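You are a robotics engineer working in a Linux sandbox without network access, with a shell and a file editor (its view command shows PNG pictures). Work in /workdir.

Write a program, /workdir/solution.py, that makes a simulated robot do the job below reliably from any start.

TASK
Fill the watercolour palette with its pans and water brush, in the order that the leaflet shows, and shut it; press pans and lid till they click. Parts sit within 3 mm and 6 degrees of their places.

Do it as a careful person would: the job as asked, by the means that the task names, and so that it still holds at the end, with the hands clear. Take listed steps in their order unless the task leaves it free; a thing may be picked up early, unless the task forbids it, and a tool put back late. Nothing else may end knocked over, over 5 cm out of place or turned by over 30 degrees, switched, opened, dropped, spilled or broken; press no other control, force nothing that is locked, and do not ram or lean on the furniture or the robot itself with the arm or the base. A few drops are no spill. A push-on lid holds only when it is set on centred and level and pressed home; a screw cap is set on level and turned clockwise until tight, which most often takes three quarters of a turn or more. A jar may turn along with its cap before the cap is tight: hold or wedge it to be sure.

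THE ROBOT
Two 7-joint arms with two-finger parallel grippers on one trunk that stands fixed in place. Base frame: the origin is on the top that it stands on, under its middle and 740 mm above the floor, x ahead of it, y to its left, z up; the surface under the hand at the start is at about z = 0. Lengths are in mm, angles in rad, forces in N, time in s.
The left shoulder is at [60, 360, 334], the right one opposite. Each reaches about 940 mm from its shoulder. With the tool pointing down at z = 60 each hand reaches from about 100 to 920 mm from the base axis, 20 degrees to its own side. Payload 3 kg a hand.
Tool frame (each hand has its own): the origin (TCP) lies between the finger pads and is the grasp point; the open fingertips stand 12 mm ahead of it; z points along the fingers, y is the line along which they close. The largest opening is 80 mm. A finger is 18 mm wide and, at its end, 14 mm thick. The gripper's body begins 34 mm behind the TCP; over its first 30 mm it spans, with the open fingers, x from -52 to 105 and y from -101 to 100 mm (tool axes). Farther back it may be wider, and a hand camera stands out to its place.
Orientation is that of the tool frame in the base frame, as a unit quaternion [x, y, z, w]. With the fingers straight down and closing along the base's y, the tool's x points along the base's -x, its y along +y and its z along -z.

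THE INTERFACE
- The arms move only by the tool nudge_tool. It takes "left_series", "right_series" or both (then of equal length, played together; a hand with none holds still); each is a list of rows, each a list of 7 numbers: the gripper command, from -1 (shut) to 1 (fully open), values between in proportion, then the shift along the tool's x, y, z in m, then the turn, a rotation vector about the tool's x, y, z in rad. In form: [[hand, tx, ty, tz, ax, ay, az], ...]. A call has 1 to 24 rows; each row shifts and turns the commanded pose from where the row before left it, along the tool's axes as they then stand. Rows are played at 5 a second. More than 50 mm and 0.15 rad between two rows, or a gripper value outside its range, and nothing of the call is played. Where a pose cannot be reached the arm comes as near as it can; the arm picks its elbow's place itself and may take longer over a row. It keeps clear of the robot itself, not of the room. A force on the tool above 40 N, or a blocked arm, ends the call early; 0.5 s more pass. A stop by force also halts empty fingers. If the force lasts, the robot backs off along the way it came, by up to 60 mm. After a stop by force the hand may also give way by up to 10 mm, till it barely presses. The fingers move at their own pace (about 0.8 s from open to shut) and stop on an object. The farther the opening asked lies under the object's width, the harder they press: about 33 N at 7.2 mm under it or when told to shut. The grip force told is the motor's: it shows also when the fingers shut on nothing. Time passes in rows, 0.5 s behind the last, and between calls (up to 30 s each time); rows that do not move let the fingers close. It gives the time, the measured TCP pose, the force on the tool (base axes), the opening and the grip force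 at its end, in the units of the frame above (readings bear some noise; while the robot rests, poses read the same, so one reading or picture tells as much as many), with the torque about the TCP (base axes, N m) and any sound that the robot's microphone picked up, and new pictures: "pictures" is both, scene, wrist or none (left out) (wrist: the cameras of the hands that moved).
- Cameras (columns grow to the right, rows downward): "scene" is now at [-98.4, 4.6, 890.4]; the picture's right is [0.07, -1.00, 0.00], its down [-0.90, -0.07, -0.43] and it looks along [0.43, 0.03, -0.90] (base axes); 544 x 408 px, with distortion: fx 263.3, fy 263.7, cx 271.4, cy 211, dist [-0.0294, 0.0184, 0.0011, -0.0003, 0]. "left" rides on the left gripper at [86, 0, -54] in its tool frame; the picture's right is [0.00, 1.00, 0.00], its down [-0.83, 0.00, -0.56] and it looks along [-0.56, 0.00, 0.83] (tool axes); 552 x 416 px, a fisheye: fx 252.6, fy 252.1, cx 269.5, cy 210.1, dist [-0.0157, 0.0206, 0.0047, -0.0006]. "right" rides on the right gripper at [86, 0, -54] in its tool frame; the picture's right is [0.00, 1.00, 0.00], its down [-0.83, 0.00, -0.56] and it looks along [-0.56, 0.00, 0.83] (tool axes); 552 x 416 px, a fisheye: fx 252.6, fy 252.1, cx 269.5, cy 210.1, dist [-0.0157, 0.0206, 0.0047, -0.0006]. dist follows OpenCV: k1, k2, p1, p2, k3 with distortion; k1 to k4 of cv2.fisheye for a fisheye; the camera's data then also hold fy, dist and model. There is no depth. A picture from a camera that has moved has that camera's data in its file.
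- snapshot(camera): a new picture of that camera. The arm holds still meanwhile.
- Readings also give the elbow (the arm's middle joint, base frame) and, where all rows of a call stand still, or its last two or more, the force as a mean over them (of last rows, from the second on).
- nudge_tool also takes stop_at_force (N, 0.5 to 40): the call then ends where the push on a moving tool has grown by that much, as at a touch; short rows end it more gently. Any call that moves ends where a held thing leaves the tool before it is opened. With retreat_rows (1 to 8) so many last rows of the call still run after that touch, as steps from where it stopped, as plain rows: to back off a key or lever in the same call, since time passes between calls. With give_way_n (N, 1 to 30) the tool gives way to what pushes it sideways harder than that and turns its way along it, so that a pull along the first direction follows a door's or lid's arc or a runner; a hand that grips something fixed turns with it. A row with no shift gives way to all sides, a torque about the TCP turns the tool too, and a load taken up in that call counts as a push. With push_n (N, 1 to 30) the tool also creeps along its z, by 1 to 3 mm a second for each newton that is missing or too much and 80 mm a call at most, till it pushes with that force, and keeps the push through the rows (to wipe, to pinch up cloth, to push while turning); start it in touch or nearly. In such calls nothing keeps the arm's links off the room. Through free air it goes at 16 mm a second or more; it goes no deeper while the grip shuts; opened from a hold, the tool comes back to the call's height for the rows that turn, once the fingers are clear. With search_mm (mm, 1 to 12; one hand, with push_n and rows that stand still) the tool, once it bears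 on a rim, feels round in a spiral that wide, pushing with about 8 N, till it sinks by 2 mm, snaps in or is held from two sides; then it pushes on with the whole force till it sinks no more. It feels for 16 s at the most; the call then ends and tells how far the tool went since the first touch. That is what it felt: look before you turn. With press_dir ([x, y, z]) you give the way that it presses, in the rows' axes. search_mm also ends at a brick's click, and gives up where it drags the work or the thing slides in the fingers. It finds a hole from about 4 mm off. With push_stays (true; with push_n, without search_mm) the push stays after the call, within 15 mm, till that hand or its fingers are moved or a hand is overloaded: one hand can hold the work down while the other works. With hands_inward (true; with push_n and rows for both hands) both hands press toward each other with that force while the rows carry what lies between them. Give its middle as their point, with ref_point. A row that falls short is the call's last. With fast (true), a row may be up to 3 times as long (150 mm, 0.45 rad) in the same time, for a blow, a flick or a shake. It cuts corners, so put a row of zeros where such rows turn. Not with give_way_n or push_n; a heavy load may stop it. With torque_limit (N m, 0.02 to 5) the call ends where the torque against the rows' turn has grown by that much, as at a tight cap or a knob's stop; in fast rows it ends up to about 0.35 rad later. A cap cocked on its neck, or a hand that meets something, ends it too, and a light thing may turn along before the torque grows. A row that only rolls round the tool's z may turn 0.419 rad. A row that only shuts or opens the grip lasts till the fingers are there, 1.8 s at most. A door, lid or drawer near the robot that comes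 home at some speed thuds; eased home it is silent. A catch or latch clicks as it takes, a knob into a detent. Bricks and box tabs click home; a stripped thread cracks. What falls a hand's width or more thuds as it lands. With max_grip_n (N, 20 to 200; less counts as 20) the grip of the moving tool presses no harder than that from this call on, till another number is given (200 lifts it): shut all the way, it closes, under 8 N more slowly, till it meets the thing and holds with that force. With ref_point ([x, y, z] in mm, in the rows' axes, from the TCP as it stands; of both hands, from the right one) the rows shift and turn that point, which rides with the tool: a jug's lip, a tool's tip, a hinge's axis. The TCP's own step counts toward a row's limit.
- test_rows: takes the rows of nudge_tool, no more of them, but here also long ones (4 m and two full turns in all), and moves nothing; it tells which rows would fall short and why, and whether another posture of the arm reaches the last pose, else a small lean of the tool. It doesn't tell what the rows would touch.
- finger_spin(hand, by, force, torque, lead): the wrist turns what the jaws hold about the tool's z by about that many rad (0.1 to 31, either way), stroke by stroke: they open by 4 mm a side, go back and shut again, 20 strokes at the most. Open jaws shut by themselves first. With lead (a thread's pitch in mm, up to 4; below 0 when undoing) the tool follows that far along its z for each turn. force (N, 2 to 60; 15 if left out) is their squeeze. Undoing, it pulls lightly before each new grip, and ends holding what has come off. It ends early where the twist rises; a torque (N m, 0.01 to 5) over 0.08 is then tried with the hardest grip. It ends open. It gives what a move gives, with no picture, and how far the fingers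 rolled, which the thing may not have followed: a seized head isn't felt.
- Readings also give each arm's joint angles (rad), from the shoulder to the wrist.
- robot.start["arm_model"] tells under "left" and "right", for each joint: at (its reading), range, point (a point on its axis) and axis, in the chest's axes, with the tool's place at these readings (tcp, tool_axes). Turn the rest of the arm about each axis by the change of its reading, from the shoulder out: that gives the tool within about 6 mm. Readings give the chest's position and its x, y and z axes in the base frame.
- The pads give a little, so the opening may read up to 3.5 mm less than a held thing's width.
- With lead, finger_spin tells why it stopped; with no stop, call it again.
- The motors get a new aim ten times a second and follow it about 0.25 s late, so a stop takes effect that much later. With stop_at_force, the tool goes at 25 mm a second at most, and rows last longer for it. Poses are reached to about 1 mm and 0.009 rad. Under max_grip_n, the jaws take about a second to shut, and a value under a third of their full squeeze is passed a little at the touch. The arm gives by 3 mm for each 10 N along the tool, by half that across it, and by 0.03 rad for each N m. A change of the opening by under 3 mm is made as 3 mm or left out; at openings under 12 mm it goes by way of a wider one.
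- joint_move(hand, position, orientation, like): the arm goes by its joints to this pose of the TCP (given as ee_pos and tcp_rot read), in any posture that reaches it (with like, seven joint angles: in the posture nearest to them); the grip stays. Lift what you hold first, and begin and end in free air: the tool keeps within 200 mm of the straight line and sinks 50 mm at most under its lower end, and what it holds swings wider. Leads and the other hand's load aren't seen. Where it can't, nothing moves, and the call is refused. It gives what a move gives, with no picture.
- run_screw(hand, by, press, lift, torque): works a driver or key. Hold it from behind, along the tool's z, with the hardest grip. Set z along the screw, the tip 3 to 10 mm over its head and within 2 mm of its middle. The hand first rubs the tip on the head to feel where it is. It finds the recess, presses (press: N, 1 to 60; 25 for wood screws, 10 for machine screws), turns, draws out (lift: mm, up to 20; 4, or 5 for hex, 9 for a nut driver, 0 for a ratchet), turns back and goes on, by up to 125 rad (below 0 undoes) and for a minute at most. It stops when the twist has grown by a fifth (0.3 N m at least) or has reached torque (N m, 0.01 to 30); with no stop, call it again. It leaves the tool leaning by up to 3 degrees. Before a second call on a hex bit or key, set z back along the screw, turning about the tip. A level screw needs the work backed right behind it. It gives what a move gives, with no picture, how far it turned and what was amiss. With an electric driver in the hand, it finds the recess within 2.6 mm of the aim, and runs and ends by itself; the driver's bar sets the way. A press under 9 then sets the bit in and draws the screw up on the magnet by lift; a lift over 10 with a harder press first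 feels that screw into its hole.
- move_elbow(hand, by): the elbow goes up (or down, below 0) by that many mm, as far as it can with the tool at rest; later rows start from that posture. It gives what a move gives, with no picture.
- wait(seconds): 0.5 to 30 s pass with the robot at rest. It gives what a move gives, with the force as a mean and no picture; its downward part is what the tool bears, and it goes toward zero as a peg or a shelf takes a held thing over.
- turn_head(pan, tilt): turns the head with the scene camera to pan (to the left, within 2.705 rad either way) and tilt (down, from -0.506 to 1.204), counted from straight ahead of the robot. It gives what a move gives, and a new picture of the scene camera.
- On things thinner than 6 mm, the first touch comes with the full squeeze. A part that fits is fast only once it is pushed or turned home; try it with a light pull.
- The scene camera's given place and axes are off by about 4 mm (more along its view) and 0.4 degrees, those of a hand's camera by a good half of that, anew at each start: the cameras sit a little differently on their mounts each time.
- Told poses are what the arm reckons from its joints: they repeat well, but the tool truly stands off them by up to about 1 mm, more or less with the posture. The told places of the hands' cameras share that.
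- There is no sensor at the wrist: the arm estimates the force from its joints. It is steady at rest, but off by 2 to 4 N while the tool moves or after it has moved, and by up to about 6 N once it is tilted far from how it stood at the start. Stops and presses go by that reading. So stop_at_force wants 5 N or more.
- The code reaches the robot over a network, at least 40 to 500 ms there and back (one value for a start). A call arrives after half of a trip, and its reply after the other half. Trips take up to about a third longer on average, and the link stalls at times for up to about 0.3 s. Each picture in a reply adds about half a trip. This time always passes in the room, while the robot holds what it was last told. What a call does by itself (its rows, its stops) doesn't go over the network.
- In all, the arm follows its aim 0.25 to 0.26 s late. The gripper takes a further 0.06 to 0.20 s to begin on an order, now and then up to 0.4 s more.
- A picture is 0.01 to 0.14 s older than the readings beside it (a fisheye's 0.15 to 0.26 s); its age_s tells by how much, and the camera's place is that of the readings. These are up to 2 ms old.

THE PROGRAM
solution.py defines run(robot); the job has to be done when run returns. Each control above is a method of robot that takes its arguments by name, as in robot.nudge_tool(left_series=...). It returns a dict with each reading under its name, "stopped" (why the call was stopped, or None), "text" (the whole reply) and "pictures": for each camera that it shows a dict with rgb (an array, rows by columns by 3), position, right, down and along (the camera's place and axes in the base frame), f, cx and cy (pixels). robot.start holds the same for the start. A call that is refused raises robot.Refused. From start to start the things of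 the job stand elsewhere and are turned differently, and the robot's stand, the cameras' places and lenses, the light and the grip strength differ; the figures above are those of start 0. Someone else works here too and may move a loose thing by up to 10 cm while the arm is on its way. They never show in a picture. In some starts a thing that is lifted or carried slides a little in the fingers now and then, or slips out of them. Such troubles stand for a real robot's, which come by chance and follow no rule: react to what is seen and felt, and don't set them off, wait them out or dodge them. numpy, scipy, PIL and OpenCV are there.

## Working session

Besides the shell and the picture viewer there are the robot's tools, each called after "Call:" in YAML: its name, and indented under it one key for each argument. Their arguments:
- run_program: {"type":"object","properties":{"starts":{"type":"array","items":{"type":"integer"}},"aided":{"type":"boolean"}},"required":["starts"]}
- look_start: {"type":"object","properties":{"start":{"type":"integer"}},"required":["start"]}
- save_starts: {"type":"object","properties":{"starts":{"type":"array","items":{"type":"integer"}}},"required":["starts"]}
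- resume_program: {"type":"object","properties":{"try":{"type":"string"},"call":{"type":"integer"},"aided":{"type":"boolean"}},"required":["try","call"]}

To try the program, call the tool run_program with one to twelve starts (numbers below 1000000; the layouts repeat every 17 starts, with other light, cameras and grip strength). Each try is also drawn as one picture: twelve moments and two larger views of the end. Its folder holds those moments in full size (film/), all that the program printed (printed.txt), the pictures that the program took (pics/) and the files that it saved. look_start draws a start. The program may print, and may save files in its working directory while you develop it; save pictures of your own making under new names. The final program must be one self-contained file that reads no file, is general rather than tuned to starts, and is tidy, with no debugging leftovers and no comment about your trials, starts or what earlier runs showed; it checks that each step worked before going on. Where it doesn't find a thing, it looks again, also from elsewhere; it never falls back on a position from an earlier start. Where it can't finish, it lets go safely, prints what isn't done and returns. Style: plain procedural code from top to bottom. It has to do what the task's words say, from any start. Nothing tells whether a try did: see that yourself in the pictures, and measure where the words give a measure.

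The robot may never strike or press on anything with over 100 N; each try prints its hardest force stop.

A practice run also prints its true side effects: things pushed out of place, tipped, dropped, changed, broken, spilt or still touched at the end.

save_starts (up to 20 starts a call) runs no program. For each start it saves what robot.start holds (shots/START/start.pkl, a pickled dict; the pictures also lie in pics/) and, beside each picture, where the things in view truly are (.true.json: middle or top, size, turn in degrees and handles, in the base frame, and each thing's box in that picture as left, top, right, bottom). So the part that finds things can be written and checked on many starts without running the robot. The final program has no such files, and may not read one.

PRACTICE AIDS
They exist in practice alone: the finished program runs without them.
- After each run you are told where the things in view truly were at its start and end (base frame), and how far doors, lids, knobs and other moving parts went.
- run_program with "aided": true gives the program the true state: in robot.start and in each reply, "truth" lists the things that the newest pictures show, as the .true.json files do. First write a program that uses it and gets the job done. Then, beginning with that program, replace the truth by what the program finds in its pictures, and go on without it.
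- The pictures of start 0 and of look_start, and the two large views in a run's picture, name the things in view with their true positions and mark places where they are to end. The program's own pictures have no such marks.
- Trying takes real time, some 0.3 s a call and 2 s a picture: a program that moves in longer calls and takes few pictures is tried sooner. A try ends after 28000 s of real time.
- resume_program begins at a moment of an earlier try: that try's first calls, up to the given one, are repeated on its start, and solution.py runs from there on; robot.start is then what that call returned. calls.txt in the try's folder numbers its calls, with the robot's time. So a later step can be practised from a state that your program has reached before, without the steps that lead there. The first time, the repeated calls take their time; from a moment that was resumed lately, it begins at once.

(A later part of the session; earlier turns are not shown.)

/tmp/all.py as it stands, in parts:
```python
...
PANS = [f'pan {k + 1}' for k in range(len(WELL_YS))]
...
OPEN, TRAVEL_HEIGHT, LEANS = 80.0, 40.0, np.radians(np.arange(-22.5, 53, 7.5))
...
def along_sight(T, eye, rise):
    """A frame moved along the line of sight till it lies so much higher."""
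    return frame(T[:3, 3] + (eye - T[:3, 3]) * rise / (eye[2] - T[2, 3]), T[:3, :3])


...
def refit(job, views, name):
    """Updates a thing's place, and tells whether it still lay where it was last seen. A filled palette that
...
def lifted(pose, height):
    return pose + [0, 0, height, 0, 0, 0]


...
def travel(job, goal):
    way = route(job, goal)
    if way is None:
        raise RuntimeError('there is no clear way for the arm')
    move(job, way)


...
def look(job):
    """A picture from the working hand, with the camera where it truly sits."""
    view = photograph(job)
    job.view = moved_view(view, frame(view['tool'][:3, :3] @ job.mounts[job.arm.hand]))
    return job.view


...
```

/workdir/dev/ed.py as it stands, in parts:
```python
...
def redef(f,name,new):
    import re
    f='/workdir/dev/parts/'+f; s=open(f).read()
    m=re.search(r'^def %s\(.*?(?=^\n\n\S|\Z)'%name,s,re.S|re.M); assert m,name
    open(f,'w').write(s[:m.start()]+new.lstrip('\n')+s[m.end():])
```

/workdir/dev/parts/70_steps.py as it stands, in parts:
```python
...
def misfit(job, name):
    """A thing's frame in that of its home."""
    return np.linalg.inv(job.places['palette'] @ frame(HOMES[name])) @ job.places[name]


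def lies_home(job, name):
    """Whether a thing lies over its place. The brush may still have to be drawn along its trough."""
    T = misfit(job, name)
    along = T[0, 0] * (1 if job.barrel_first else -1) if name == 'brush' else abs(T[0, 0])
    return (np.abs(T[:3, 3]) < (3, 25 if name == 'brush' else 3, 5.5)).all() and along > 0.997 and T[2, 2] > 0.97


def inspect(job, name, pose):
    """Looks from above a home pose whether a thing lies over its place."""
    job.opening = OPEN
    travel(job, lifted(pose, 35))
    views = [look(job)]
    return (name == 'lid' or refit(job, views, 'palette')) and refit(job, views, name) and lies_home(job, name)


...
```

```bash
cd /workdir/dev; cat parts/50_move.py; grep -n "pan 2" ../runs/041_start250/trace.txt | head -40; cat t37.py; cat rl.py | head -40
```

```text
# ---------------------------------------------------------------- moving the arms

def tool_frame(pose):
    return frame(pose[:3], turn([pose[3], pose[4], 0]) @ turn([0, 0, pose[5]]) @ DOWN)


def middle_yaw(arm, place):
    return np.arctan2(place[1] - arm.side * SHOULDER[1], place[0] - SHOULDER[0]) + arm.yaw


def pose_for(arm, tool):
    tilt = tilt_to(-tool[:3, 2])
    yaw = heading(turn(-tilt) @ tool[:3, :3] @ DOWN)
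    return np.r_[tool[:3, 3], tilt[:2], wrap(yaw, middle_yaw(arm, apply(tool, -HAND_LENGTH * UP)))]


def lifted(pose, height):
    return pose + [0, 0, height, 0, 0, 0]


def backed(pose, distance):
    return pose - np.r_[tool_frame(pose)[:3, 2] * distance, 0, 0, 0]


def strain(arm, tool):
    """0 where the arm reaches a tool frame with ease, 1 at the limits of its joints and infinite beyond them."""
    wrist = apply(tool, -HAND_LENGTH * UP)
    span = wrist - SHOULDER * [1, arm.side, 1]
    ahead = span @ tool[:3, 2]
    aside = np.sqrt(span @ span - ahead ** 2) - WRIST_OFFSET
    stretch = np.hypot(ahead, aside)
    margin = min(stretch - 230, 712 - stretch)
    if margin >= 0:
        cosine = (FOREARM ** 2 + stretch ** 2 - UPPER_ARM ** 2) / (2 * FOREARM * stretch)
        bend = np.arctan2(aside, ahead) - np.arccos(cosine)
        margin = min(margin, 100 * (bend + 0.2), 60 * (2.75 - abs(pose_for(arm, tool)[5] - middle_yaw(arm, wrist))))
    return max(0.0, 1 - margin / 30) ** 2 if margin >= 0 else np.inf


@lru_cache
def hand_points(opening):
    points = []
    for (low, high), step in zip(hand_boxes(opening), (7, 7, 9, 9, 12, 40, 12, 40, 12)):
        points += product(*[np.linspace(a, b, 2 + int((b - a) / step)) for a, b in zip(low[:2], high[:2])],
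                          (low[2], high[2] - 10, high[2]))
    return np.array(points)


def loaded_points(job):
    """Points on the hand and on what it holds, in the tool's frame."""
    if not job.held:
        return hand_points(round(job.opening))
    return np.vstack([hand_points(round(width(job))), apply(job.grip, corners(SIZES[job.held]))])


def room(job, tool, points, boxes=()):
    """How far points of the tool stay from the table, the leaflet, the arms' feet and the boxes."""
    points = apply(tool, points)
    gaps = [points[:, 2].min() + 1.5,
            np.hypot(points[:, 0] - SHOULDER[0], np.abs(points[:, 1]) - SHOULDER[1]).min() - FOOT_RADIUS]
    if job.leaflet is not None:
        gaps.append(before_leaflet(job.leaflet, points).min() - 6)
    low = points[points[:, 2] < 60]
    return min(gaps + [box_distance(low, T, size).min() for T, size in boxes if len(low)])


def raised(pose, points, height=TRAVEL_HEIGHT):
    return lifted(pose, max(0, height - apply(tool_frame(pose), points)[:, 2].min()))


def measured(job):
    """The tool's frame by the last reading, shifted to agree with the camera's place at the last picture."""
    axes = Rotation.from_quat(job.reading[job.arm.hand + '_tcp_rot']).as_matrix()
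    return frame(job.reading[job.arm.hand + '_ee_pos'] + job.drift, axes)


def width(job):
    return job.reading[job.arm.hand + '_gripper_width']


def force(job):
    return np.array(job.reading[job.arm.hand + '_force'])


def poses_along(start, way, step, angle):
    poses = [start]
    for goal in way:
        change = goal - poses[-1]
        count = int(max(np.linalg.norm(change[:3]) / step, np.linalg.norm(change[3:]) / angle)) + 1
        poses += list(np.linspace(poses[-1], goal, count + 1)[1:])
    return poses


def rows_along(job, way, step, angle):
    frames = [tool_frame(pose) for pose in poses_along(job.pose, way, step, angle)]
    changes = [np.linalg.inv(a) @ b for a, b in zip(frames, frames[1:])]
    return np.array([[2 * job.opening / OPEN - 1, *T[:3, 3] / 1000, *Rotation.from_matrix(T[:3, :3]).as_rotvec()]
                     for T in changes]).tolist()


def move(job, way, **options):
    """Plays the way and notes a click. Raises if the arm was stopped, fell short or lost what it held."""
    rows = rows_along(job, way, 30 if job.held else 45, 0.12)
    for first in range(0, len(rows), 24):
        job.reading = job.robot.nudge_tool(**{job.arm.hand + '_series': rows[first:first + 24]}, **options)
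        job.clicked = 'snap' in job.reading['text'] or job.clicked and 'heard: pop' not in job.reading['text']
        stop = job.reading['stopped'] or 'the arm fell short' * ('out of reach' in job.reading['text'])
        if job.held and ('left the tool' in stop or width(job) < 0.7 * SIZES[job.held].min()):
            job.held, stop = None, 'it slipped out of the fingers'
        if stop:
            job.pose = pose_for(job.arm, measured(job))
            raise RuntimeError(stop)
    job.pose = way[-1]


def aim(job, pose, **options):
    """Moves to a pose nearby, making up for how far the hand stands off its last order."""
    move(job, [job.pose + pose - pose_for(job.arm, measured(job))], **options)


def set_fingers(job, opening):
    job.opening = opening
    move(job, [job.pose])


def reaches(job, way):
    with suppress(job.robot.Refused):
        rows = rows_along(job, way, 300, 0.8)
        return 'fall short' not in job.robot.test_rows(**{job.arm.hand + '_series': rows})['text']
    return False


def route(job, goal, then=()):
    """A way to the goal that passes over all things, straight or by the arm's lane, along which the arm can
    go and then go on. None if there is none."""
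    points, arm = loaded_points(job), job.arm
    ends = [raised(job.pose, points), raised(goal, points)]
    lane = []
    for pose in ends:
        place = (arm.lane[0], np.clip(pose[1], *arm.lane[1:]), pose[2])
        yaw = np.clip(pose[5], middle_yaw(arm, place) - 2.6, middle_yaw(arm, place) + 2.6)
        lane.append(raised(np.array([*place, 0, 0, yaw]), points))
    ways = [(way, [tool_frame(pose) for pose in poses_along(way[0], way[1:], 20, 0.15)])
            for way in (ends, [ends[0], *lane, ends[1]])]
    for way, tools in sorted(ways, key=lambda way: sum(strain(arm, T) == np.inf for T in way[1])):
        least = min(0, room(job, tools[0], points))
        if (all(room(job, T, points) >= least and apply(T, points)[:, 2].min() > TRAVEL_HEIGHT - 6 for T in tools)
                and reaches(job, [*way, goal, *then])):
            return [*way, goal]
    return None


def travel(job, goal):
    way = route(job, goal)
    if way is None:
        raise RuntimeError('there is no clear way for the arm')
    move(job, way)


def take_over(job, arm):
    job.arm, job.views = arm, []
    job.pose = pose_for(arm, measured(job))


def photograph(job):
    """A picture from the working hand, taken once the arm has come to rest."""
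    hand = job.arm.hand
    job.reading = job.robot.wait(seconds=0.6)
    view = develop(job.robot.snapshot(camera=hand)['pictures'][hand], width(job))
    job.drift = view['tool'][:3, 3] - job.reading[hand + '_ee_pos']
    return view


def look(job):
    """A picture from the working hand, with the camera where it truly sits."""
    view = photograph(job)
    job.view = moved_view(view, frame(view['tool'][:3, :3] @ job.mounts[job.arm.hand]))
    return job.view


def calibrate(job):
    """Measures how the camera sits on the hand, against one background after another till the fingers show well."""
    start = job.pose
    for tilt, yaw in product((0, -0.3, 0.3), (0, -0.4, 0.4)):
        move(job, [start + [0, 0, 0, 0, tilt, yaw]])
        error = mount_error(photograph(job))
        if error is not None:
            break
    job.mounts[job.arm.hand] = np.zeros(3) if error is None else error
    print('mount', job.arm.hand, error, tilt, yaw)  # dev


def park(job):
    """Takes the empty hand up and aside, and straightens out the arm's posture there. The right hand stays
    near the board: drawn in towards its shoulder, it would swing its elbow out to the wall."""
    arm, job.opening = job.arm, OPEN
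    place = [250, 720, 290] if arm is LEFT else [430, job.board[1, 3] - 320, 430]
    with suppress(RuntimeError):
        move(job, route(job, np.r_[place, 0, 0, 0]) or [lifted(job.pose, place[2] - job.pose[2])])
    with suppress(job.robot.Refused):
        if measured(job)[2, 3] > place[2] - 50:
            job.reading = job.robot.joint_move(hand=arm.hand, position=place, orientation=[0, 1, 0, 0],
                                               like=arm.posture)


def use_arm(job, arm, afresh=False):
    """Brings this arm in with its elbow well up, after parking the one that has worked so far."""
    if job.arm is not arm or afresh:
        park(job)
        take_over(job, arm)
    if job.reading[arm.hand + '_elbow'][2] < 420:
        job.reading = job.robot.move_elbow(hand=arm.hand, by=150)
    if arm.hand not in job.mounts:
        calibrate(job)
9:   refit pan 2 0 True (424.4 327.9 11.9 | -0.0 0.0 yaw -41.0)
33:plan pan 2 right 1.45 [423.11 326.43  25.48   0.3   -0.26   4.  ] 45 [269.21 241.38  31.57  -0.39   0.     1.58]    [pic 11 call 69] refit pan 2 1.0 False (426.8 329.6 12.1 | -0.0 0.0 yaw -40.8)
34:      [pic 12 call 72] refit pan 2 1.0 False (426.9 329.5 12.1 | -0.0 0.0 yaw -40.9)
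35:   held pan 2 28.9 True (0.0 -1.9 13.7 | -157.9 -0.0 yaw -90.0)
36:      [pic 13 call 77] grip pan 2 1.0 40 (-0.0 0.1 0.0 | -0.1 0.0 yaw 0.0)
37:      [pic 14 call 81] grip pan 2 1.0 40 (-0.0 -0.1 -0.0 | 0.0 0.0 yaw 0.0)
39:      [pic 15 call 84] grip pan 2 1.0 40 (-0.0 -0.0 0.0 | -0.0 0.0 yaw 0.0)
48:   refit pan 2 0.6 False (270.0 237.0 29.7 | -0.0 0.0 yaw -179.4)
49:plan pan 2 right 1.25 [269.95 238.99  43.55  -0.52  -0.01   1.58] 45 [269.12 241.99  31.6   -0.52  -0.     1.57]    [pic 17 call 108] refit pan 2 0.94 False (269.5 239.6 18.1 | -0.0 0.0 yaw -179.5)
50:      [pic 18 call 111] refit pan 2 0.81 False (269.2 239.9 18.2 | 0.0 -0.0 yaw -179.2)
51:   held pan 2 28.9 True (0.0 -1.9 14.0 | -150.1 -0.0 yaw -90.0)
52:      [pic 19 call 116] grip pan 2 1.0 40 (0.0 0.1 0.0 | -0.0 -0.0 yaw -0.0)
53:      [pic 20 call 120] grip pan 2 1.0 40 (0.0 -0.0 0.0 | -0.0 -0.0 yaw -0.0)
55:      [pic 21 call 123] grip pan 2 1.0 40 (0.0 -0.0 0.0 | -0.1 -0.0 yaw -0.0)
64:   refit pan 2 0.64 False (269.4 238.9 21.6 | -0.0 0.0 yaw -179.9)
65:   sits pan 2 (0.2 -1.0 4.0 | 0.1 -0.1 yaw 179.9)
66:DONE pan 2 165.0
import pickle,sys,numpy as np
d='/workdir/runs/'+sys.argv[1]; log=pickle.load(open(d+'/rec.pkl','rb'))
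for i in range(int(sys.argv[2]),min(len(log),int(sys.argv[3]))):
    n,kw,r=log[i]
    if n=='snapshot':
        print(i,[(t['name'][-7:],t['centre'],t['yaw'],t['tilt']) for t in r['truth'] if t['name'] in('palette lid','watercolour palette','water brush','small board')], np.round(log[i-1][2]['right_ee_pos'],1))
import pickle,numpy as np
from view import sheet,bright
np.set_printoptions(precision=2,suppress=True,linewidth=170)
def log(run): return pickle.load(open(f'/workdir/runs/{run}/rec.pkl','rb'))
def shots(run):
    L=log(run); out=[]; last=L[0][2]
    for i,(n,kw,r) in enumerate(L):
        if isinstance(r,str): continue
        if 'left_ee_pos' in r: last=r
        if i and r.get('pictures'):
            for h,c in r['pictures'].items():
                c=dict(c); c.update(hand=h,reading=last,truth=r.get('truth'),call=i); out.append(c)
    return out
def show(cs,out='/tmp/a.png',cols=3,scale=1): sheet([bright(c['rgb'][::-1,::-1]) for c in cs],out,cols,scale)
```

```bash
cd /workdir/dev; cat parts/10_geo.py parts/20_cam.py parts/30_models.py parts/60_plan.py
```

```text
# ---------------------------------------------------------------- geometry

def turn(vector):
    return Rotation.from_rotvec(vector).as_matrix()


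def frame(place=(0, 0, 0), axes=np.eye(3)):
    T = np.eye(4)
    T[:3, :3], T[:3, 3] = axes, place
    return T


def apply(T, points):
    return np.asarray(points, float) @ T[:3, :3].T + T[:3, 3]


def heading(T):
    return np.arctan2(T[1, 0], T[0, 0])


def level(x, y, z, yaw):
    return frame((x, y, z), turn([0, 0, yaw]))


def wrap(angle, near=0.0):
    return near + (angle - near + np.pi) % (2 * np.pi) - np.pi


def angle_between(a, b):
    return np.arctan2(np.linalg.norm(np.cross(a, b)), np.dot(a, b))


def tilt_to(up):
    """The shortest turn that takes the vertical to the given direction."""
    axis = np.array([-up[1], up[0], 0.0])
    return axis * angle_between(up, UP) / max(np.linalg.norm(axis), 1e-9)


def corners(size):
    return np.array(list(product((-0.5, 0.5), repeat=3))) * size


def box_distance(points, T, size):
    d = np.abs(apply(np.linalg.inv(T), points)) - np.asarray(size) / 2
    return np.linalg.norm(np.maximum(d, 0), axis=-1) + np.minimum(d.max(axis=-1), 0)


def crosses(eye, points, low, high):
    """Which sight lines from the eye to the points pass through the box."""
    d = points - eye + 1e-9
    a, b = (np.asarray(low) - eye) / d, (np.asarray(high) - eye) / d
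    enter, leave = np.minimum(a, b).max(axis=-1), np.maximum(a, b).min(axis=-1)
    return (enter < leave) & (enter < 1) & (leave > 0)


def hand_boxes(opening):
    """Fingers, body and camera as (low, high) corners in the tool frame."""
    h = opening / 2
    return [((-9, h, -8), (9, h + 14, 12)), ((-9, -h - 14, -8), (9, -h, 12)),
            ((-11, h + 4, -34), (11, h + 27, -8)), ((-11, -h - 27, -34), (11, -h - 4, -8)),
            ((-26, -92, -115), (26, 92, -34)), ((-10, -103, -115), (0, 103, -34)), ((-52, -16, -82), (-26, 16, -42)),
            ((-65, -65, -220), (65, 65, -115)), ((26, -15, -90), (110, 15, -44))]


# ---------------------------------------------------------------- pictures

def develop(picture, opening):
    """A picture with its white balanced, and with the frame and opening of the hand that took it."""
    view = dict(picture, opening=opening, eye=np.asarray(picture['position'], float))
    view['axes'] = np.array([picture['right'], picture['down'], picture['along']], float)
    axes = Rotation.from_matrix(view['axes'].T @ CAMERA_AXES).as_matrix()
    view['tool'] = frame(view['eye'] - axes @ CAMERA_PLACE, axes)
    rgb = picture['rgb'].astype(np.float32)
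    lit = rgb[::4, ::4].reshape(-1, 3)
    lit = lit[(lit.min(axis=1) > 25) & (lit.max(axis=1) < 250)]
    tint = lit / lit.mean(axis=1, keepdims=True)
    white = np.ones(3)
    for reach in (0.35, 0.2, 0.12):
        near = np.abs(tint / white - 1).max(axis=1) < reach
        white = np.median(tint[near], axis=0) if near.any() else white
    view['rgb'] = cv2.GaussianBlur(rgb / white.astype(np.float32), (0, 0), 0.6)
    return view


def moved_view(view, T):
    return dict(view, eye=apply(T, view['eye']), axes=view['axes'] @ T[:3, :3].T)


def project(view, points):
    x, y, z = np.moveaxis((points - view['eye']) @ view['axes'].T, -1, 0)
    r = np.hypot(x, y) + 1e-9
    t = np.arctan2(r, z)
    s = t * np.polyval([*view['dist'][3::-1], 1], t * t) / r
    return np.stack([view['cx'] + view['f'] * x * s, view['cy'] + view['fy'] * y * s], axis=-1)


def sight_lines(view, pixels):
    K = np.array([[view['f'], 0, view['cx']], [0, view['fy'], view['cy']], [0, 0, 1.0]])
    flat = cv2.fisheye.undistortPoints(np.asarray(pixels, float).reshape(-1, 1, 2), K,
                                       np.array(view['dist'][:4], float)).reshape(-1, 2)
    d = np.c_[flat, np.ones(len(flat))] @ view['axes']
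    return d / np.linalg.norm(d, axis=1, keepdims=True)


def on_height(view, pixels, z):
    d = sight_lines(view, pixels)
    return view['eye'] + d * ((z - view['eye'][2]) / np.minimum(d[:, 2:], -0.02))


def visible(view, points, blockers=(), margin=2.0):
    """Which points are in the picture and behind neither the hand nor a blocker."""
    rows, columns = view['rgb'].shape[:2]
    u, v = np.moveaxis(project(view, points), -1, 0)
    seen = (np.hypot(u - columns / 2, v - rows / 2) < 0.48 * columns) & (v > 3) & (v < rows - 4)
    back = np.linalg.inv(view['tool'])
    eye, local = apply(back, view['eye']), apply(back, points)
    for low, high in hand_boxes(view['opening'])[:6] if margin is not None else ():
        seen &= ~crosses(eye, local, np.subtract(low, margin), np.add(high, margin))
    for T, size in blockers:
        back, half = np.linalg.inv(T), np.asarray(size) / 2 + 0.5
        seen &= ~crosses(apply(back, view['eye']), apply(back, points), -half, half)
    return seen


def sample(image, pixels):
    p = pixels.astype(np.float32).reshape(-1, pixels.shape[-2], 2)
    out = cv2.remap(image, p[..., 0], p[..., 1], cv2.INTER_LINEAR, borderMode=cv2.BORDER_REPLICATE)
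    return out.reshape(pixels.shape[:-1] + image.shape[2:])


def plane_grid(T, xs, ys):
    X, Y = np.meshgrid(xs, ys, indexing='ij')
    return apply(T, np.stack([X, Y, np.zeros_like(X)], axis=-1))


def rectify(view, grid):
    return sample(view['rgb'], project(view, grid)), visible(view, grid)


def chroma(rgb):
    """Colour without brightness, as a complex number: its angle is the hue, its size the saturation."""
    r, g, b = np.moveaxis(np.asarray(rgb, np.float32), -1, 0)
    return (r - (g + b) / 2 + 0.866j * (g - b)) / (np.maximum(np.maximum(r, g), b) + 4)


def channel(hue):
    """Weights for red, green and blue that respond to this hue and not to grey."""
    return np.cos(hue - np.array([0, 2, 4]) * np.pi / 3)


# ---------------------------------------------------------------- fitting outlines

def edge(a, b, outward, weights, step=2.0):
    """Samples of a straight edge across which the weighted colour falls in the outward direction."""
    a, b = np.asarray(a, float), np.asarray(b, float)
    length = np.linalg.norm(b - a)
    n = max(2, int(length / step))
    points = a + np.outer((np.arange(n) + 0.5) / n, b - a)
    return np.c_[points, np.tile(np.r_[(b - a) / length, outward, weights], (n, 1))]


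def find_edges(view, T, samples, reach, blockers, margin):
    """For each visible sample: its point, where its edge lies in the picture, the normal there, the
    pixels per mm and the contrast."""
    samples = samples[visible(view, apply(T, samples[:, :3]), blockers, margin)]
    if not len(samples):
        return None
    points = apply(T, samples[:, :3])
    pixel = project(view, points)
    along = project(view, points + samples[:, 3:6] @ T[:3, :3].T * 0.1) - pixel
    along /= np.linalg.norm(along, axis=1, keepdims=True) + 1e-9
    normal = along[:, ::-1] * [1, -1]
    outward = project(view, points + samples[:, 6:9] @ T[:3, :3].T * 0.1) - pixel
    normal *= np.sign((normal * outward).sum(axis=1, keepdims=True))
    scale = view['f'] / np.linalg.norm(points - view['eye'], axis=1)
    window = np.maximum(reach * scale, 1.5)
    offsets = np.arange(-int(2 * window.max()) - 3, int(2 * window.max()) + 4) * 0.5
    line = pixel[:, None] + offsets[:, None] * normal[:, None]
    rgb = sum(sample(view['rgb'], line + s * along[:, None]) for s in (-1, 0, 1)) / 3
    profile = (rgb * samples[:, None, 9:12]).sum(axis=2)
    fall, offsets = profile[:, :-2] - profile[:, 2:], offsets[1:-1]
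    peak = (fall[:, 1:-1] >= fall[:, :-2]) & (fall[:, 1:-1] > fall[:, 2:])
    nearness = np.clip(1 - 0.6 * (offsets[1:-1] / window[:, None]) ** 2, 0, 1)
    merit = fall[:, 1:-1] * peak * nearness
    i, k = np.arange(len(points)), merit.argmax(axis=1) + 1
    a, b, c = fall[i, k - 1], fall[i, k], fall[i, k + 1]
    offset = offsets[k] + 0.25 * np.clip((c - a) / np.maximum(2 * b - a - c, 1e-6), -1, 1)
    contrast = np.where(merit.max(axis=1) > 0, b, 0) / (rgb[i, k + 1].max(axis=1) + 8)
    return samples[:, :3], pixel + offset[:, None] * normal, normal, scale, contrast


def shifted(T, change, axes):
    return frame(T[:3, 3] + axes @ change[:3], turn(axes @ change[3:]) @ T[:3, :3])


def fit_outline(views, guess, model, spread, reaches, faint=0.06, blockers=(), axes=np.eye(3), margin=2.0):
    """Moves a thing's frame till its edges lie on those in the pictures. model gives the edges as seen from
    a place in the thing's frame; spread is how far the guess is trusted along and about the axes.
    Returns the frame, and the share and number of the visible samples that found their edge."""
    change, spread, hits = np.zeros(6), np.asarray(spread, float), np.zeros(0)
    steps = np.diag([0.05] * 3 + [0.001] * 3)
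    for reach in reaches:
        T = shifted(guess, change, axes)
        found = [(v, find_edges(v, T, model(apply(np.linalg.inv(T), v['eye'])), reach, blockers, margin))
                 for v in views]
        found = [(v, e) for v, e in found if e is not None]
        if not found:
            return guess, 0.0, 0

        def misses(c):
            moved = shifted(guess, c, axes)
            return np.concatenate([((project(v, apply(moved, e[0])) - e[1]) * e[2]).sum(axis=1) for v, e in found])

        scale, contrast = (np.concatenate([e[k] for _, e in found]) for k in (3, 4))
        noise = np.hypot(0.35, 0.15 * scale)
        clear = np.clip(contrast / faint - 0.5, 0, 1)
        miss = misses(change)
        J = np.stack([(misses(change + s) - miss) / s.sum() for s in steps], axis=1)
        step = np.zeros(6)
        for width in (0.6, 0.4, 0.25, 0.15):
            weight = clear / noise ** 2 / (1 + ((miss + J @ step) / np.maximum(width * reach * scale, noise)) ** 2) / 4
            step = -np.linalg.solve(J.T @ (J * weight[:, None]) + np.diag(spread ** -2),
                                    J.T @ (weight * miss) + change / spread ** 2)
        change = change + step
        hits = (np.abs(miss + J @ step) < 2.2 * noise) & (clear > 0.5)
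    return shifted(guess, change, axes), hits.mean(), int(hits.sum())


def pad_edges(opening):
    dark, h = -np.ones(3) / 3, opening / 2
    return np.vstack([edge(np.multiply(a, (1, s, 1)), np.multiply(b, (1, s, 1)), np.multiply(out, (1, s, 1)), dark, 1.0)
                      for s in (1, -1) for a, b, out in (
                          ((PAD[0], h + PAD[1], PAD[2] + 2), (PAD[0], h + PAD[1], PAD[3] - 1), (0, 1, 0)),
                          ((PAD[0] - 1, h + PAD[1], PAD[2]), (2 - PAD[0], h + PAD[1], PAD[2]), (0, 1, 0)),
                          ((PAD[0], h + 2, PAD[3]), (PAD[0], h + PAD[1] - 1, PAD[3]), (0, 0, 1)),
                          ((-PAD[0], h + 3, PAD[2]), (-PAD[0], h + PAD[1] - 1, PAD[2]), (0, 0, -1)))])


def mount_error(view):
    """The camera's shift on the hand, from where the open finger pads show. None if they are unclear."""
    tool = view['tool']
    edges, along, right = pad_edges(view['opening']), view['axes'][2], view['axes'][0]
    fits = [fit_outline([view], frame(tool[:3, 3] + a * along + b * right, tool[:3, :3]), lambda eye: edges,
                        [5, 5, 5, 0.003, 0.003, 0.003], (4, 2.5, 1.5, 1), faint=0.1, axes=tool[:3, :3], margin=None)
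            for a, b in ((0, 0), (5, 0), (-5, 0), (2, 3), (2, -3))]
    seen, share, _ = max(fits, key=lambda fit: fit[1])
    return apply(np.linalg.inv(seen), tool[:3, 3]) if share > 0.75 else None


def palette_edges(eye, done, hues):
    """The gold borders of the empty wells and trough, the palette's outline, and the paint in the filled wells,
    as far as the things in the palette do not hide them."""
    filled = [name for name in done if name in PANS]
    pockets = [(WELL_X, y, WELL) for y in WELL_YS[len(filled):]] + [(TROUGH_X, 0, TROUGH)] * ('brush' not in done)
    samples = [rectangle(PAINT, channel(hues[name]), 2.5) + np.r_[HOMES[name], np.zeros(9)] for name in filled]
    for axis, sign in product((0, 1), (1, -1)):
        out, run = sign * np.eye(3)[axis], np.eye(3)[1 - axis]
        for x, y, size in pockets:
            middle = np.array([x, y, PALETTE[2] / 2]) - out * size[axis] / 2
            if (eye - middle) @ out > 0.1 * eye[2]:
                middle[2] -= 3.4
            half = run * (size[1 - axis] / 2 - 1.5)
            samples.append(edge(middle - half, middle + half, out, GOLD))
        middle = max((out * half[axis] + UP * z for half, z in PALETTE_STEPS),
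                     key=lambda p: (p - eye) @ out / (eye[2] - p[2]))
        half = run * (PALETTE[1 - axis] / 2 - 7)
        samples.append(edge(middle - half, middle + half, out, GOLD, 3.0))
    samples = np.vstack(samples)
    for name in done:
        half = SIZES[name] / 2 + [0.5, 0.5, -0.5]
        samples = samples[~crosses(eye, samples[:, :3], HOMES[name] - half, HOMES[name] + half)]
    return samples


def rectangle(half, weights, step=1.5):
    x, y, z = half
    return np.vstack([edge((s * x, 1.5 - y, z), (s * x, y - 1.5, z), (s, 0, 0), weights, step) for s in (1, -1)]
                     + [edge((1.5 - x, s * y, z), (x - 1.5, s * y, z), (0, s, 0), weights, step) for s in (1, -1)])


def pan_edges(eye, hue, up):
    """The border of the paint, and of a pan that isn't upright the white, tapering face that lies up."""
    facing = eye[2] - PAINT[2] > (0.3 if up[2] < 0.5 else 0.1) * np.linalg.norm(eye)
    samples = [rectangle(PAINT, channel(hue))[:None if facing else 0]]
    if up[2] < 0.5:
        axis = np.abs(up).argmax()
        face = rectangle(np.roll(PAN / 2, 2 - axis) * [1, 1, np.sign(up[axis])], GREY)
        face = np.hstack([np.roll(part, axis - 2, axis=1) for part in np.hsplit(face, 4)])
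        face[:, :2] *= 0.97 + 0.004 * face[:, 2:3]
        samples.append(face)
    return np.vstack(samples)


def held_pan_edges(eye, hue):
    """The long edges of the paint, of which the rim hides the near one; its ends lie in shadow."""
    near = np.sign(eye[1])
    return np.vstack([edge((-10, side * PAINT[1], z), (10, side * PAINT[1], z), (0, side, 0), channel(hue), 1.0)
                      for side, z in ((near, PAN[2] / 2), (-near, PAINT[2]))])


def lid_edges(eye):
    """The lid's top, and the foot of the walls that face the camera, which are darker than the rest. An end that
    is seen at a grazing angle is left out."""
    samples = []
    for axis, sign in product((0, 1), (1, -1)):
        out, run = sign * np.eye(3)[axis], np.eye(3)[1 - axis] * (LID[1 - axis] / 2 - 4)
        facing = eye @ out - LID[axis] / 2 > 0.1 * eye[2]
        for z, weights in ((1, GREY), (-1, -GREY)) if facing else ((1, SLATE),):
            middle = (out + z * UP) * LID / 2
            if not axis or angle_between(eye - middle, UP) < 1.2:
                samples.append(edge(middle - run, middle + run, out, weights, 1.2 if axis else 2.5))
    return np.vstack(samples)


def brush_edges(eye):
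    """The barrel, which lies towards +y, the collar and the cap."""
    y, r, end = np.array([0, 1.0, 0]), BRUSH[0] / 2, BRUSH[1] / 2
    front = eye * [1, 0, 1] / np.hypot(eye[0], eye[2])
    side = np.cross(y, front)
    samples = [edge(s * r * side + a * y, s * r * side + b * y, s * side, weights, 2.5)
               for s in (1, -1) for a, b, weights in ((COLLAR[1] + 2, end - 6, TEAL), (-66, COLLAR[0] - 2, GREY))]
    for at, lift, out, weights in ((COLLAR[1], r, -1, TEAL), (COLLAR[0], r, 1, GREY),
                                   (-end, 4.2 * np.sign(eye[1] + end), -1, GREY),
                                   (end - 0.8, 3.5 * np.sign(end - eye[1]), 1, TEAL)):
        middle = at * y + lift * front
        samples.append(edge(middle - 2.2 * side, middle + 2.2 * side, out * y, weights, 0.5))
    return np.vstack(samples)


# ---------------------------------------------------------------- choosing grips and places

def obstacles(job, *but):
    """Frames and sizes of all that lies about, but for the named things."""
    boxes = [(T, SIZES[name]) for name, T in job.places.items() if T is not None and name not in but]
    if 'palette' not in but and job.places['palette'] is not None:
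        boxes += [(job.places['palette'] @ frame(HOMES[name]), SIZES[name]) for name in job.done]
    return boxes + job.rests + [(job.board, BOARD - 3 * UP)]


def grips(name, T):
    """Ways to take a thing, as (cost, tool frame, opening, grip). A lean above 0 lifts the camera."""
    R = T[:3, :3]
    upright = np.abs(R[2]).argmax() if name in PANS else 2
    up = R[:, upright] * np.sign(R[2, upright])
    if name in PANS:
        axes = [axis for axis in (0, 1) if axis != upright]
        options = product(axes, (0, 0.35, -0.35, 0.7, -0.7), (0,), (0,), (-0.8, -0.6, *LEANS, 1.1, 1.3),
                          ((1, 15), (4, 15), (1, 9), (4, 9), (-1.5, 9)))
    elif name == 'lid':
        options = product((0,), (0,), (0, 15, -15, 30, -30, 50, -50, 65, -65, 80, -80), (0,), LEANS[:7],
                          ((1, 20), (1, 12), (-2.6, 6)))
    else:
        options = product((0,), (0,), (0, 10, -10, 20, -20, 56, -56), (0, 0.17, -0.17, 0.3, -0.3), LEANS[:7],
                          ((3.5, 18), (3.5, 10)))
    for (axis, skew, shift, roll, lean, (depth, slack)), sign in product(options, (1, -1)):
        rolled = turn(R[:, 1] * roll)
        closing, above = rolled @ turn(up * skew) @ R[:, axis] * sign, rolled @ up
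        along = turn(closing * lean) @ -above
        place = (T[:3, 3] + R[:, 1] * shift + above * (12 * np.cos(lean) + 9 * abs(np.sin(lean)) - depth)
                 + 2 * np.sign(lean) * np.cross(closing, above))
        tool = frame(place, np.c_[np.cross(closing, along), closing, along])
        cost = (2 * abs(skew) + abs(shift) / 60 + abs(roll) + max(lean, -1.6 * lean) + angle_between(along, -UP)
                + 0.4 * (slack < 15) + 3 * (slack < 8) - 0.05 * depth)
        opening = min(OPEN, np.abs(closing @ rolled @ R) @ SIZES[name] + slack)
        yield cost, tool, round(opening), np.linalg.inv(tool) @ frame(T[:3, 3], rolled @ R)


def lies_square(job, name):
    """Whether a thing can go straight home: it lies level and, if it is the lid, lets the palette be seen."""
    T = job.places[name]
    ridge = apply(T, np.outer(np.linspace(-0.5, 0.5, 9), LID * [0, 1, 0]))
    hides = name == 'lid' and box_distance(ridge, job.places['palette'], PALETTE + 99 * UP).min() < LID[0] / 2 - 3
    return name == 'brush' or T[2, 2] > 0.997 and not hides


def fits_well(name, grip):
    """Whether a thing can be pressed home in this grip. The lid must be held near its middle; so must a pan, by
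    its ends and with the fingers staying off the palette."""
    tool = np.linalg.inv(grip)
    if name not in PANS:
        return name == 'brush' or abs(tool[1, 3]) < 40
    tips = tool[2, 3] + 12 * tool[2, 2] - 9 * abs(tool[2, 0])
    upright = tool[2, 0] > -0.08 and tool[2, 2] < -0.65
    return abs(tool[0, 1]) > 0.99 and upright and -2.5 < tips < 3.5 and abs(tool[1, 3]) < 7


def seats(job, name):
    """The frames, in the palette's, in which a thing is at home, with their cost."""
    if name == 'brush':
        return [(2 * abs(roll), frame(HOMES[name], turn([0, 0, 0 if job.barrel_first else np.pi]) @ turn([0, roll, 0])))
                for roll in (0, 0.15, -0.15, 0.3, -0.3)]
    return [(0, frame(HOMES[name], turn([0, 0, yaw]))) for yaw in (0, np.pi)]


def home_pose(job, arm, name, grip, seat):
    """The pose that sets the held thing home; the brush is let go with the fingers just above the pans."""
    pose = pose_for(arm, job.places['palette'] @ seat @ np.linalg.inv(grip))
    return raised(pose, hand_points(18), job.places['palette'][2, 3] + 13.3) if name == 'brush' else pose


def ways_home(job, arm, name, grip):
    """(cost, pose, seat) for taking a thing home in this grip, best first. A pan is seen best with the hand
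    leaning and the camera over the empty wells."""
    ways = []
    for cost, seat in seats(job, name) if fits_well(name, grip) else ():
        if strain(arm, job.places['palette'] @ seat @ np.linalg.inv(grip)) < 0.55:
            pose = home_pose(job, arm, name, grip, seat)
            tool = tool_frame(pose)
            gap = room(job, tool, hand_points(round(min(OPEN, SIZES[name][0] + 8))), obstacles(job, name, 'palette'))
            if name in PANS:
                cost += 4 * abs(tool[2, 0] - 0.5) + 2 * (tool[:3, 0] @ job.places['palette'][:3, 1] > 0)
            if gap > 1.5:
                ways.append((cost + 2 * strain(arm, tool) + 3 / gap, pose, seat))
    return sorted(ways, key=lambda way: way[0])


def best_ways_home(job, name):
    """(cost, arm, pose) for taking a thing home in the best grips that there are."""
    ways = [(cost + way[0] + 0.5 * (arm is LEFT), arm, way[1])
            for cost, _, _, grip in sorted(grips(name, np.eye(4)), key=lambda option: option[0])
            if grip[1, 0] > 0.9 or name == 'brush' for arm in (RIGHT, LEFT) for way in ways_home(job, arm, name, grip)]
    return sorted(ways, key=lambda way: way[0])[:12]


def rest_leans(grip):
    """(cost, lean) for setting a thing down so that it comes to lie upright or, failing that, on its side."""
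    leans = []
    for lean in LEANS:
        tip = angle_between(DOWN @ turn([0, lean, 0]) @ grip[:3, 2], UP)
        if tip < 0.72 or abs(tip - np.pi / 2) < 0.37:
            leans.append((2.3 + 0.5 * abs(lean) + (2 * tip if tip < 0.72 else 5 + 6 * abs(tip - np.pi / 2)), lean))
    return leans


def free_spots(job, name):
    """(cost, place) for spots on the board where a thing can lie in line with the palette, clear of the rest,
    and be taken home from."""
    outline = np.array(list(product((-0.5, 0, 0.5), np.linspace(-0.5, 0.5, 9), (0,)))) * SIZES[name]
    boxes, ways, home = obstacles(job, name), best_ways_home(job, name), apply(job.places['palette'], HOMES[name])
    for x, y in product(np.arange(-80, 70, 20), np.arange(-200, 201, 20)):
        spot = apply(job.board, (x, y, (BOARD[2] + SIZES[name][2]) / 2))
        points = apply(level(*spot, heading(job.places['palette'])), outline)
        gap = min(box_distance(points, T, size).min() for T, size in boxes[:-1])
        if gap > 15 and box_distance(points, job.board, [*BOARD[:2], 100]).max() < -8:
            tools = ((cost, arm, frame(spot - home + UP) @ tool_frame(pose)) for cost, arm, pose in ways)
            onward = next((cost + strain(arm, tool) for cost, arm, tool in tools if strain(arm, tool) < 0.7
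                           and room(job, tool, hand_points(round(SIZES[name][0] + 15)), boxes) > 3), 20)
            again = np.linalg.norm(spot - job.source[:3, 3]) < 30
            barred = any(np.linalg.norm(spot[:2] - other[:2]) < 70 for other in job.barred)
            yield onward + again + 10 * barred + max(0, 2 - gap / 25) + np.linalg.norm(spot - home) / 500, spot


def ways_down(job):
    """Poses for setting the held thing down where it can be taken afresh, best first; last, where it came from."""
    name, arm, points, palette, ways = job.held, job.arm, loaded_points(job), job.places['palette'], []
    spots = list(free_spots(job, name)) if name != 'brush' and palette is not None else []
    for (onward, spot), (cost, lean), quarter in product(spots, sorted(rest_leans(job.grip))[:4], range(4)):
        R = turn([0, 0, heading(palette) + quarter * np.pi / 2]) @ DOWN @ turn([0, lean, 0])
        tool = frame(np.r_[(spot - R @ job.grip[:3, 3])[:2], BOARD[2] + 1 - (points @ R[2]).min()], R)
        crosswise = abs((R @ job.grip[:3, 0]) @ palette[:3, 1])
        if (name in PANS or crosswise < 0.2) and strain(arm, tool) < np.inf:
            pose = pose_for(arm, tool)
            ways.append((cost + onward + strain(arm, tool) + 0.5 * crosswise + 0.03 * abs(pose[5] - job.pose[5]), pose))
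    boxes, opened = obstacles(job, name), hand_points(round(min(OPEN, width(job) + 9)))
    poses = (pose for _, pose in sorted(ways, key=lambda way: way[0]) if room(job, tool_frame(pose), opened, boxes) > 2)
    return [*islice(poses, 25), lifted(pose_for(arm, job.source @ np.linalg.inv(job.grip)), 0.5)]


def pick_plans(job, name):
    """(cost, arm, pose, opening, grip, home pose or None) for the best ways to take a thing."""
    options, afresh = [], min((way[0] for way in best_ways_home(job, name)), default=0) + job.regrips
    for cost, tool, opening, grip in grips(name, job.places[name]):
        down = afresh + min(rest_leans(grip), default=(np.inf,))[0] if name != 'brush' else np.inf
        for arm in (RIGHT, LEFT):
            total = cost + strain(arm, tool) + 0.5 * (arm is LEFT)
            if total < np.inf and strain(arm, tool @ frame((0, 0, -65))) < np.inf:
                ways = ways_home(job, arm, name, grip) if lies_square(job, name) else []
                onward, home = min([(down, None)] + [way[:2] for way in ways], key=lambda way: way[0])
                total += onward + 0.5 * sum(angle_between(tool[:3, 1], other) < 0.2 for other in job.tried)
                options += [(total, arm, tool, opening, grip, home)] * bool(total < np.inf)
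    boxes, plans = obstacles(job, name), []
    for cost, arm, tool, opening, grip, home in sorted(options, key=lambda option: option[0]):
        if sum(plan[1] is arm for plan in plans) < 50 and room(job, tool, hand_points(opening), boxes) > 2:
            gap = min(room(job, tool @ frame((0, 0, -back)), hand_points(opening), boxes) for back in (10, 25, 65))
            plans += [(cost, arm, pose_for(arm, tool), opening, grip, home)] * bool(gap > 2)
    return plans


def hindrance(job, name):
    """The lid or a pan that leaves the fingers no room at this thing or at its home. None if there is none."""
    for other in [None] + [other for other in ('lid', *PANS) if other != name and job.places.get(other) is not None]:
        without = SimpleNamespace(**dict(vars(job), places={**job.places, other: None}))
        if best_ways_home(without, name) and pick_plans(without, name):
            return other
    return None
```

```bash
cd /workdir/dev; rm -rf parts_v044; cp -r parts parts_v044; cat ed.py; python - <<'E'
from ed import *
redef('70_steps.py','inspect','''def inspect(job, name, pose):
    """Looks from above a home pose whether a thing lies over its place. One picture tells little of a pan's
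    height: after a click, it is taken to lie as low as its home."""
    job.opening = OPEN
    travel(job, lifted(pose, 35))
    views = [look(job)]
    if not ((name == 'lid' or refit(job, views, 'palette')) and refit(job, views, name)):
        return False
    if job.clicked and name in PANS:
        job.places[name] = along_sight(job.places[name], job.view['eye'], -misfit(job, name)[2, 3])
    return lies_home(job, name)
''')
E
diff -r parts parts_v044; ./build.sh; cat sm.py
```

```text
def sub(f,a,b):
    f='/workdir/dev/parts/'+f if '/' not in f else f
    s=open(f).read(); assert s.count(a)==1,(f,s.count(a),a); open(f,'w').write(s.replace(a,b))
def redef(f,name,new):
    import re
    f='/workdir/dev/parts/'+f; s=open(f).read()
    m=re.search(r'^def %s\(.*?(?=^\n\n\S|\Z)'%name,s,re.S|re.M); assert m,name
    open(f,'w').write(s[:m.start()]+new.lstrip('\n')+s[m.end():])
diff -r parts/70_steps.py parts_v044/70_steps.py
302,303c302
<     """Looks from above a home pose whether a thing lies over its place. One picture tells little of a pan's
<     height: after a click, it is taken to lie as low as its home."""
---
>     """Looks from above a home pose whether a thing lies over its place."""
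307,311c306
<     if not ((name == 'lid' or refit(job, views, 'palette')) and refit(job, views, name)):
<         return False
<     if job.clicked and name in PANS:
<         job.places[name] = along_sight(job.places[name], job.view['eye'], -misfit(job, name)[2, 3])
<     return lies_home(job, name)
---
>     return (name == 'lid' or refit(job, views, 'palette')) and refit(job, views, name) and lies_home(job, name)
1623 ../solution.py
import sys,re,glob,os
for d in sorted(sum([glob.glob('/workdir/runs/'+a) for a in sys.argv[1:]],[])):
    if not os.path.exists(d+'/trace.txt'): continue
    t=open(d+'/trace.txt').read()
    out=[]
    for seg in re.split(r'DONE .*\n',t):
        ev=''
        for m in re.finditer(r'plan \w+ ?\d? (l|r)|held |down |sink \([^)]*\) \[([^\]]*)\]|lookout|looking again|fingertips|press \[[^\]]*\] \[([^\]]*)\] True|sits',seg):
            s=m.group(0)
            ev+= m.group(1) if s.startswith('plan') else '' if s=='held ' else 'v' if s=='down ' else ' s%.1f'%float(m.group(2).split()[2]) if s.startswith('sink') else 'o' if s=='lookout' else '!' if s=='looking again' else 'F' if s=='fingertips' else '' if s=='sits' else ' c%.0f'%float(m.group(3).replace(',',' ').split()[2])
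        out.append(ev)
    print(os.path.basename(d),'|'.join(out))
```

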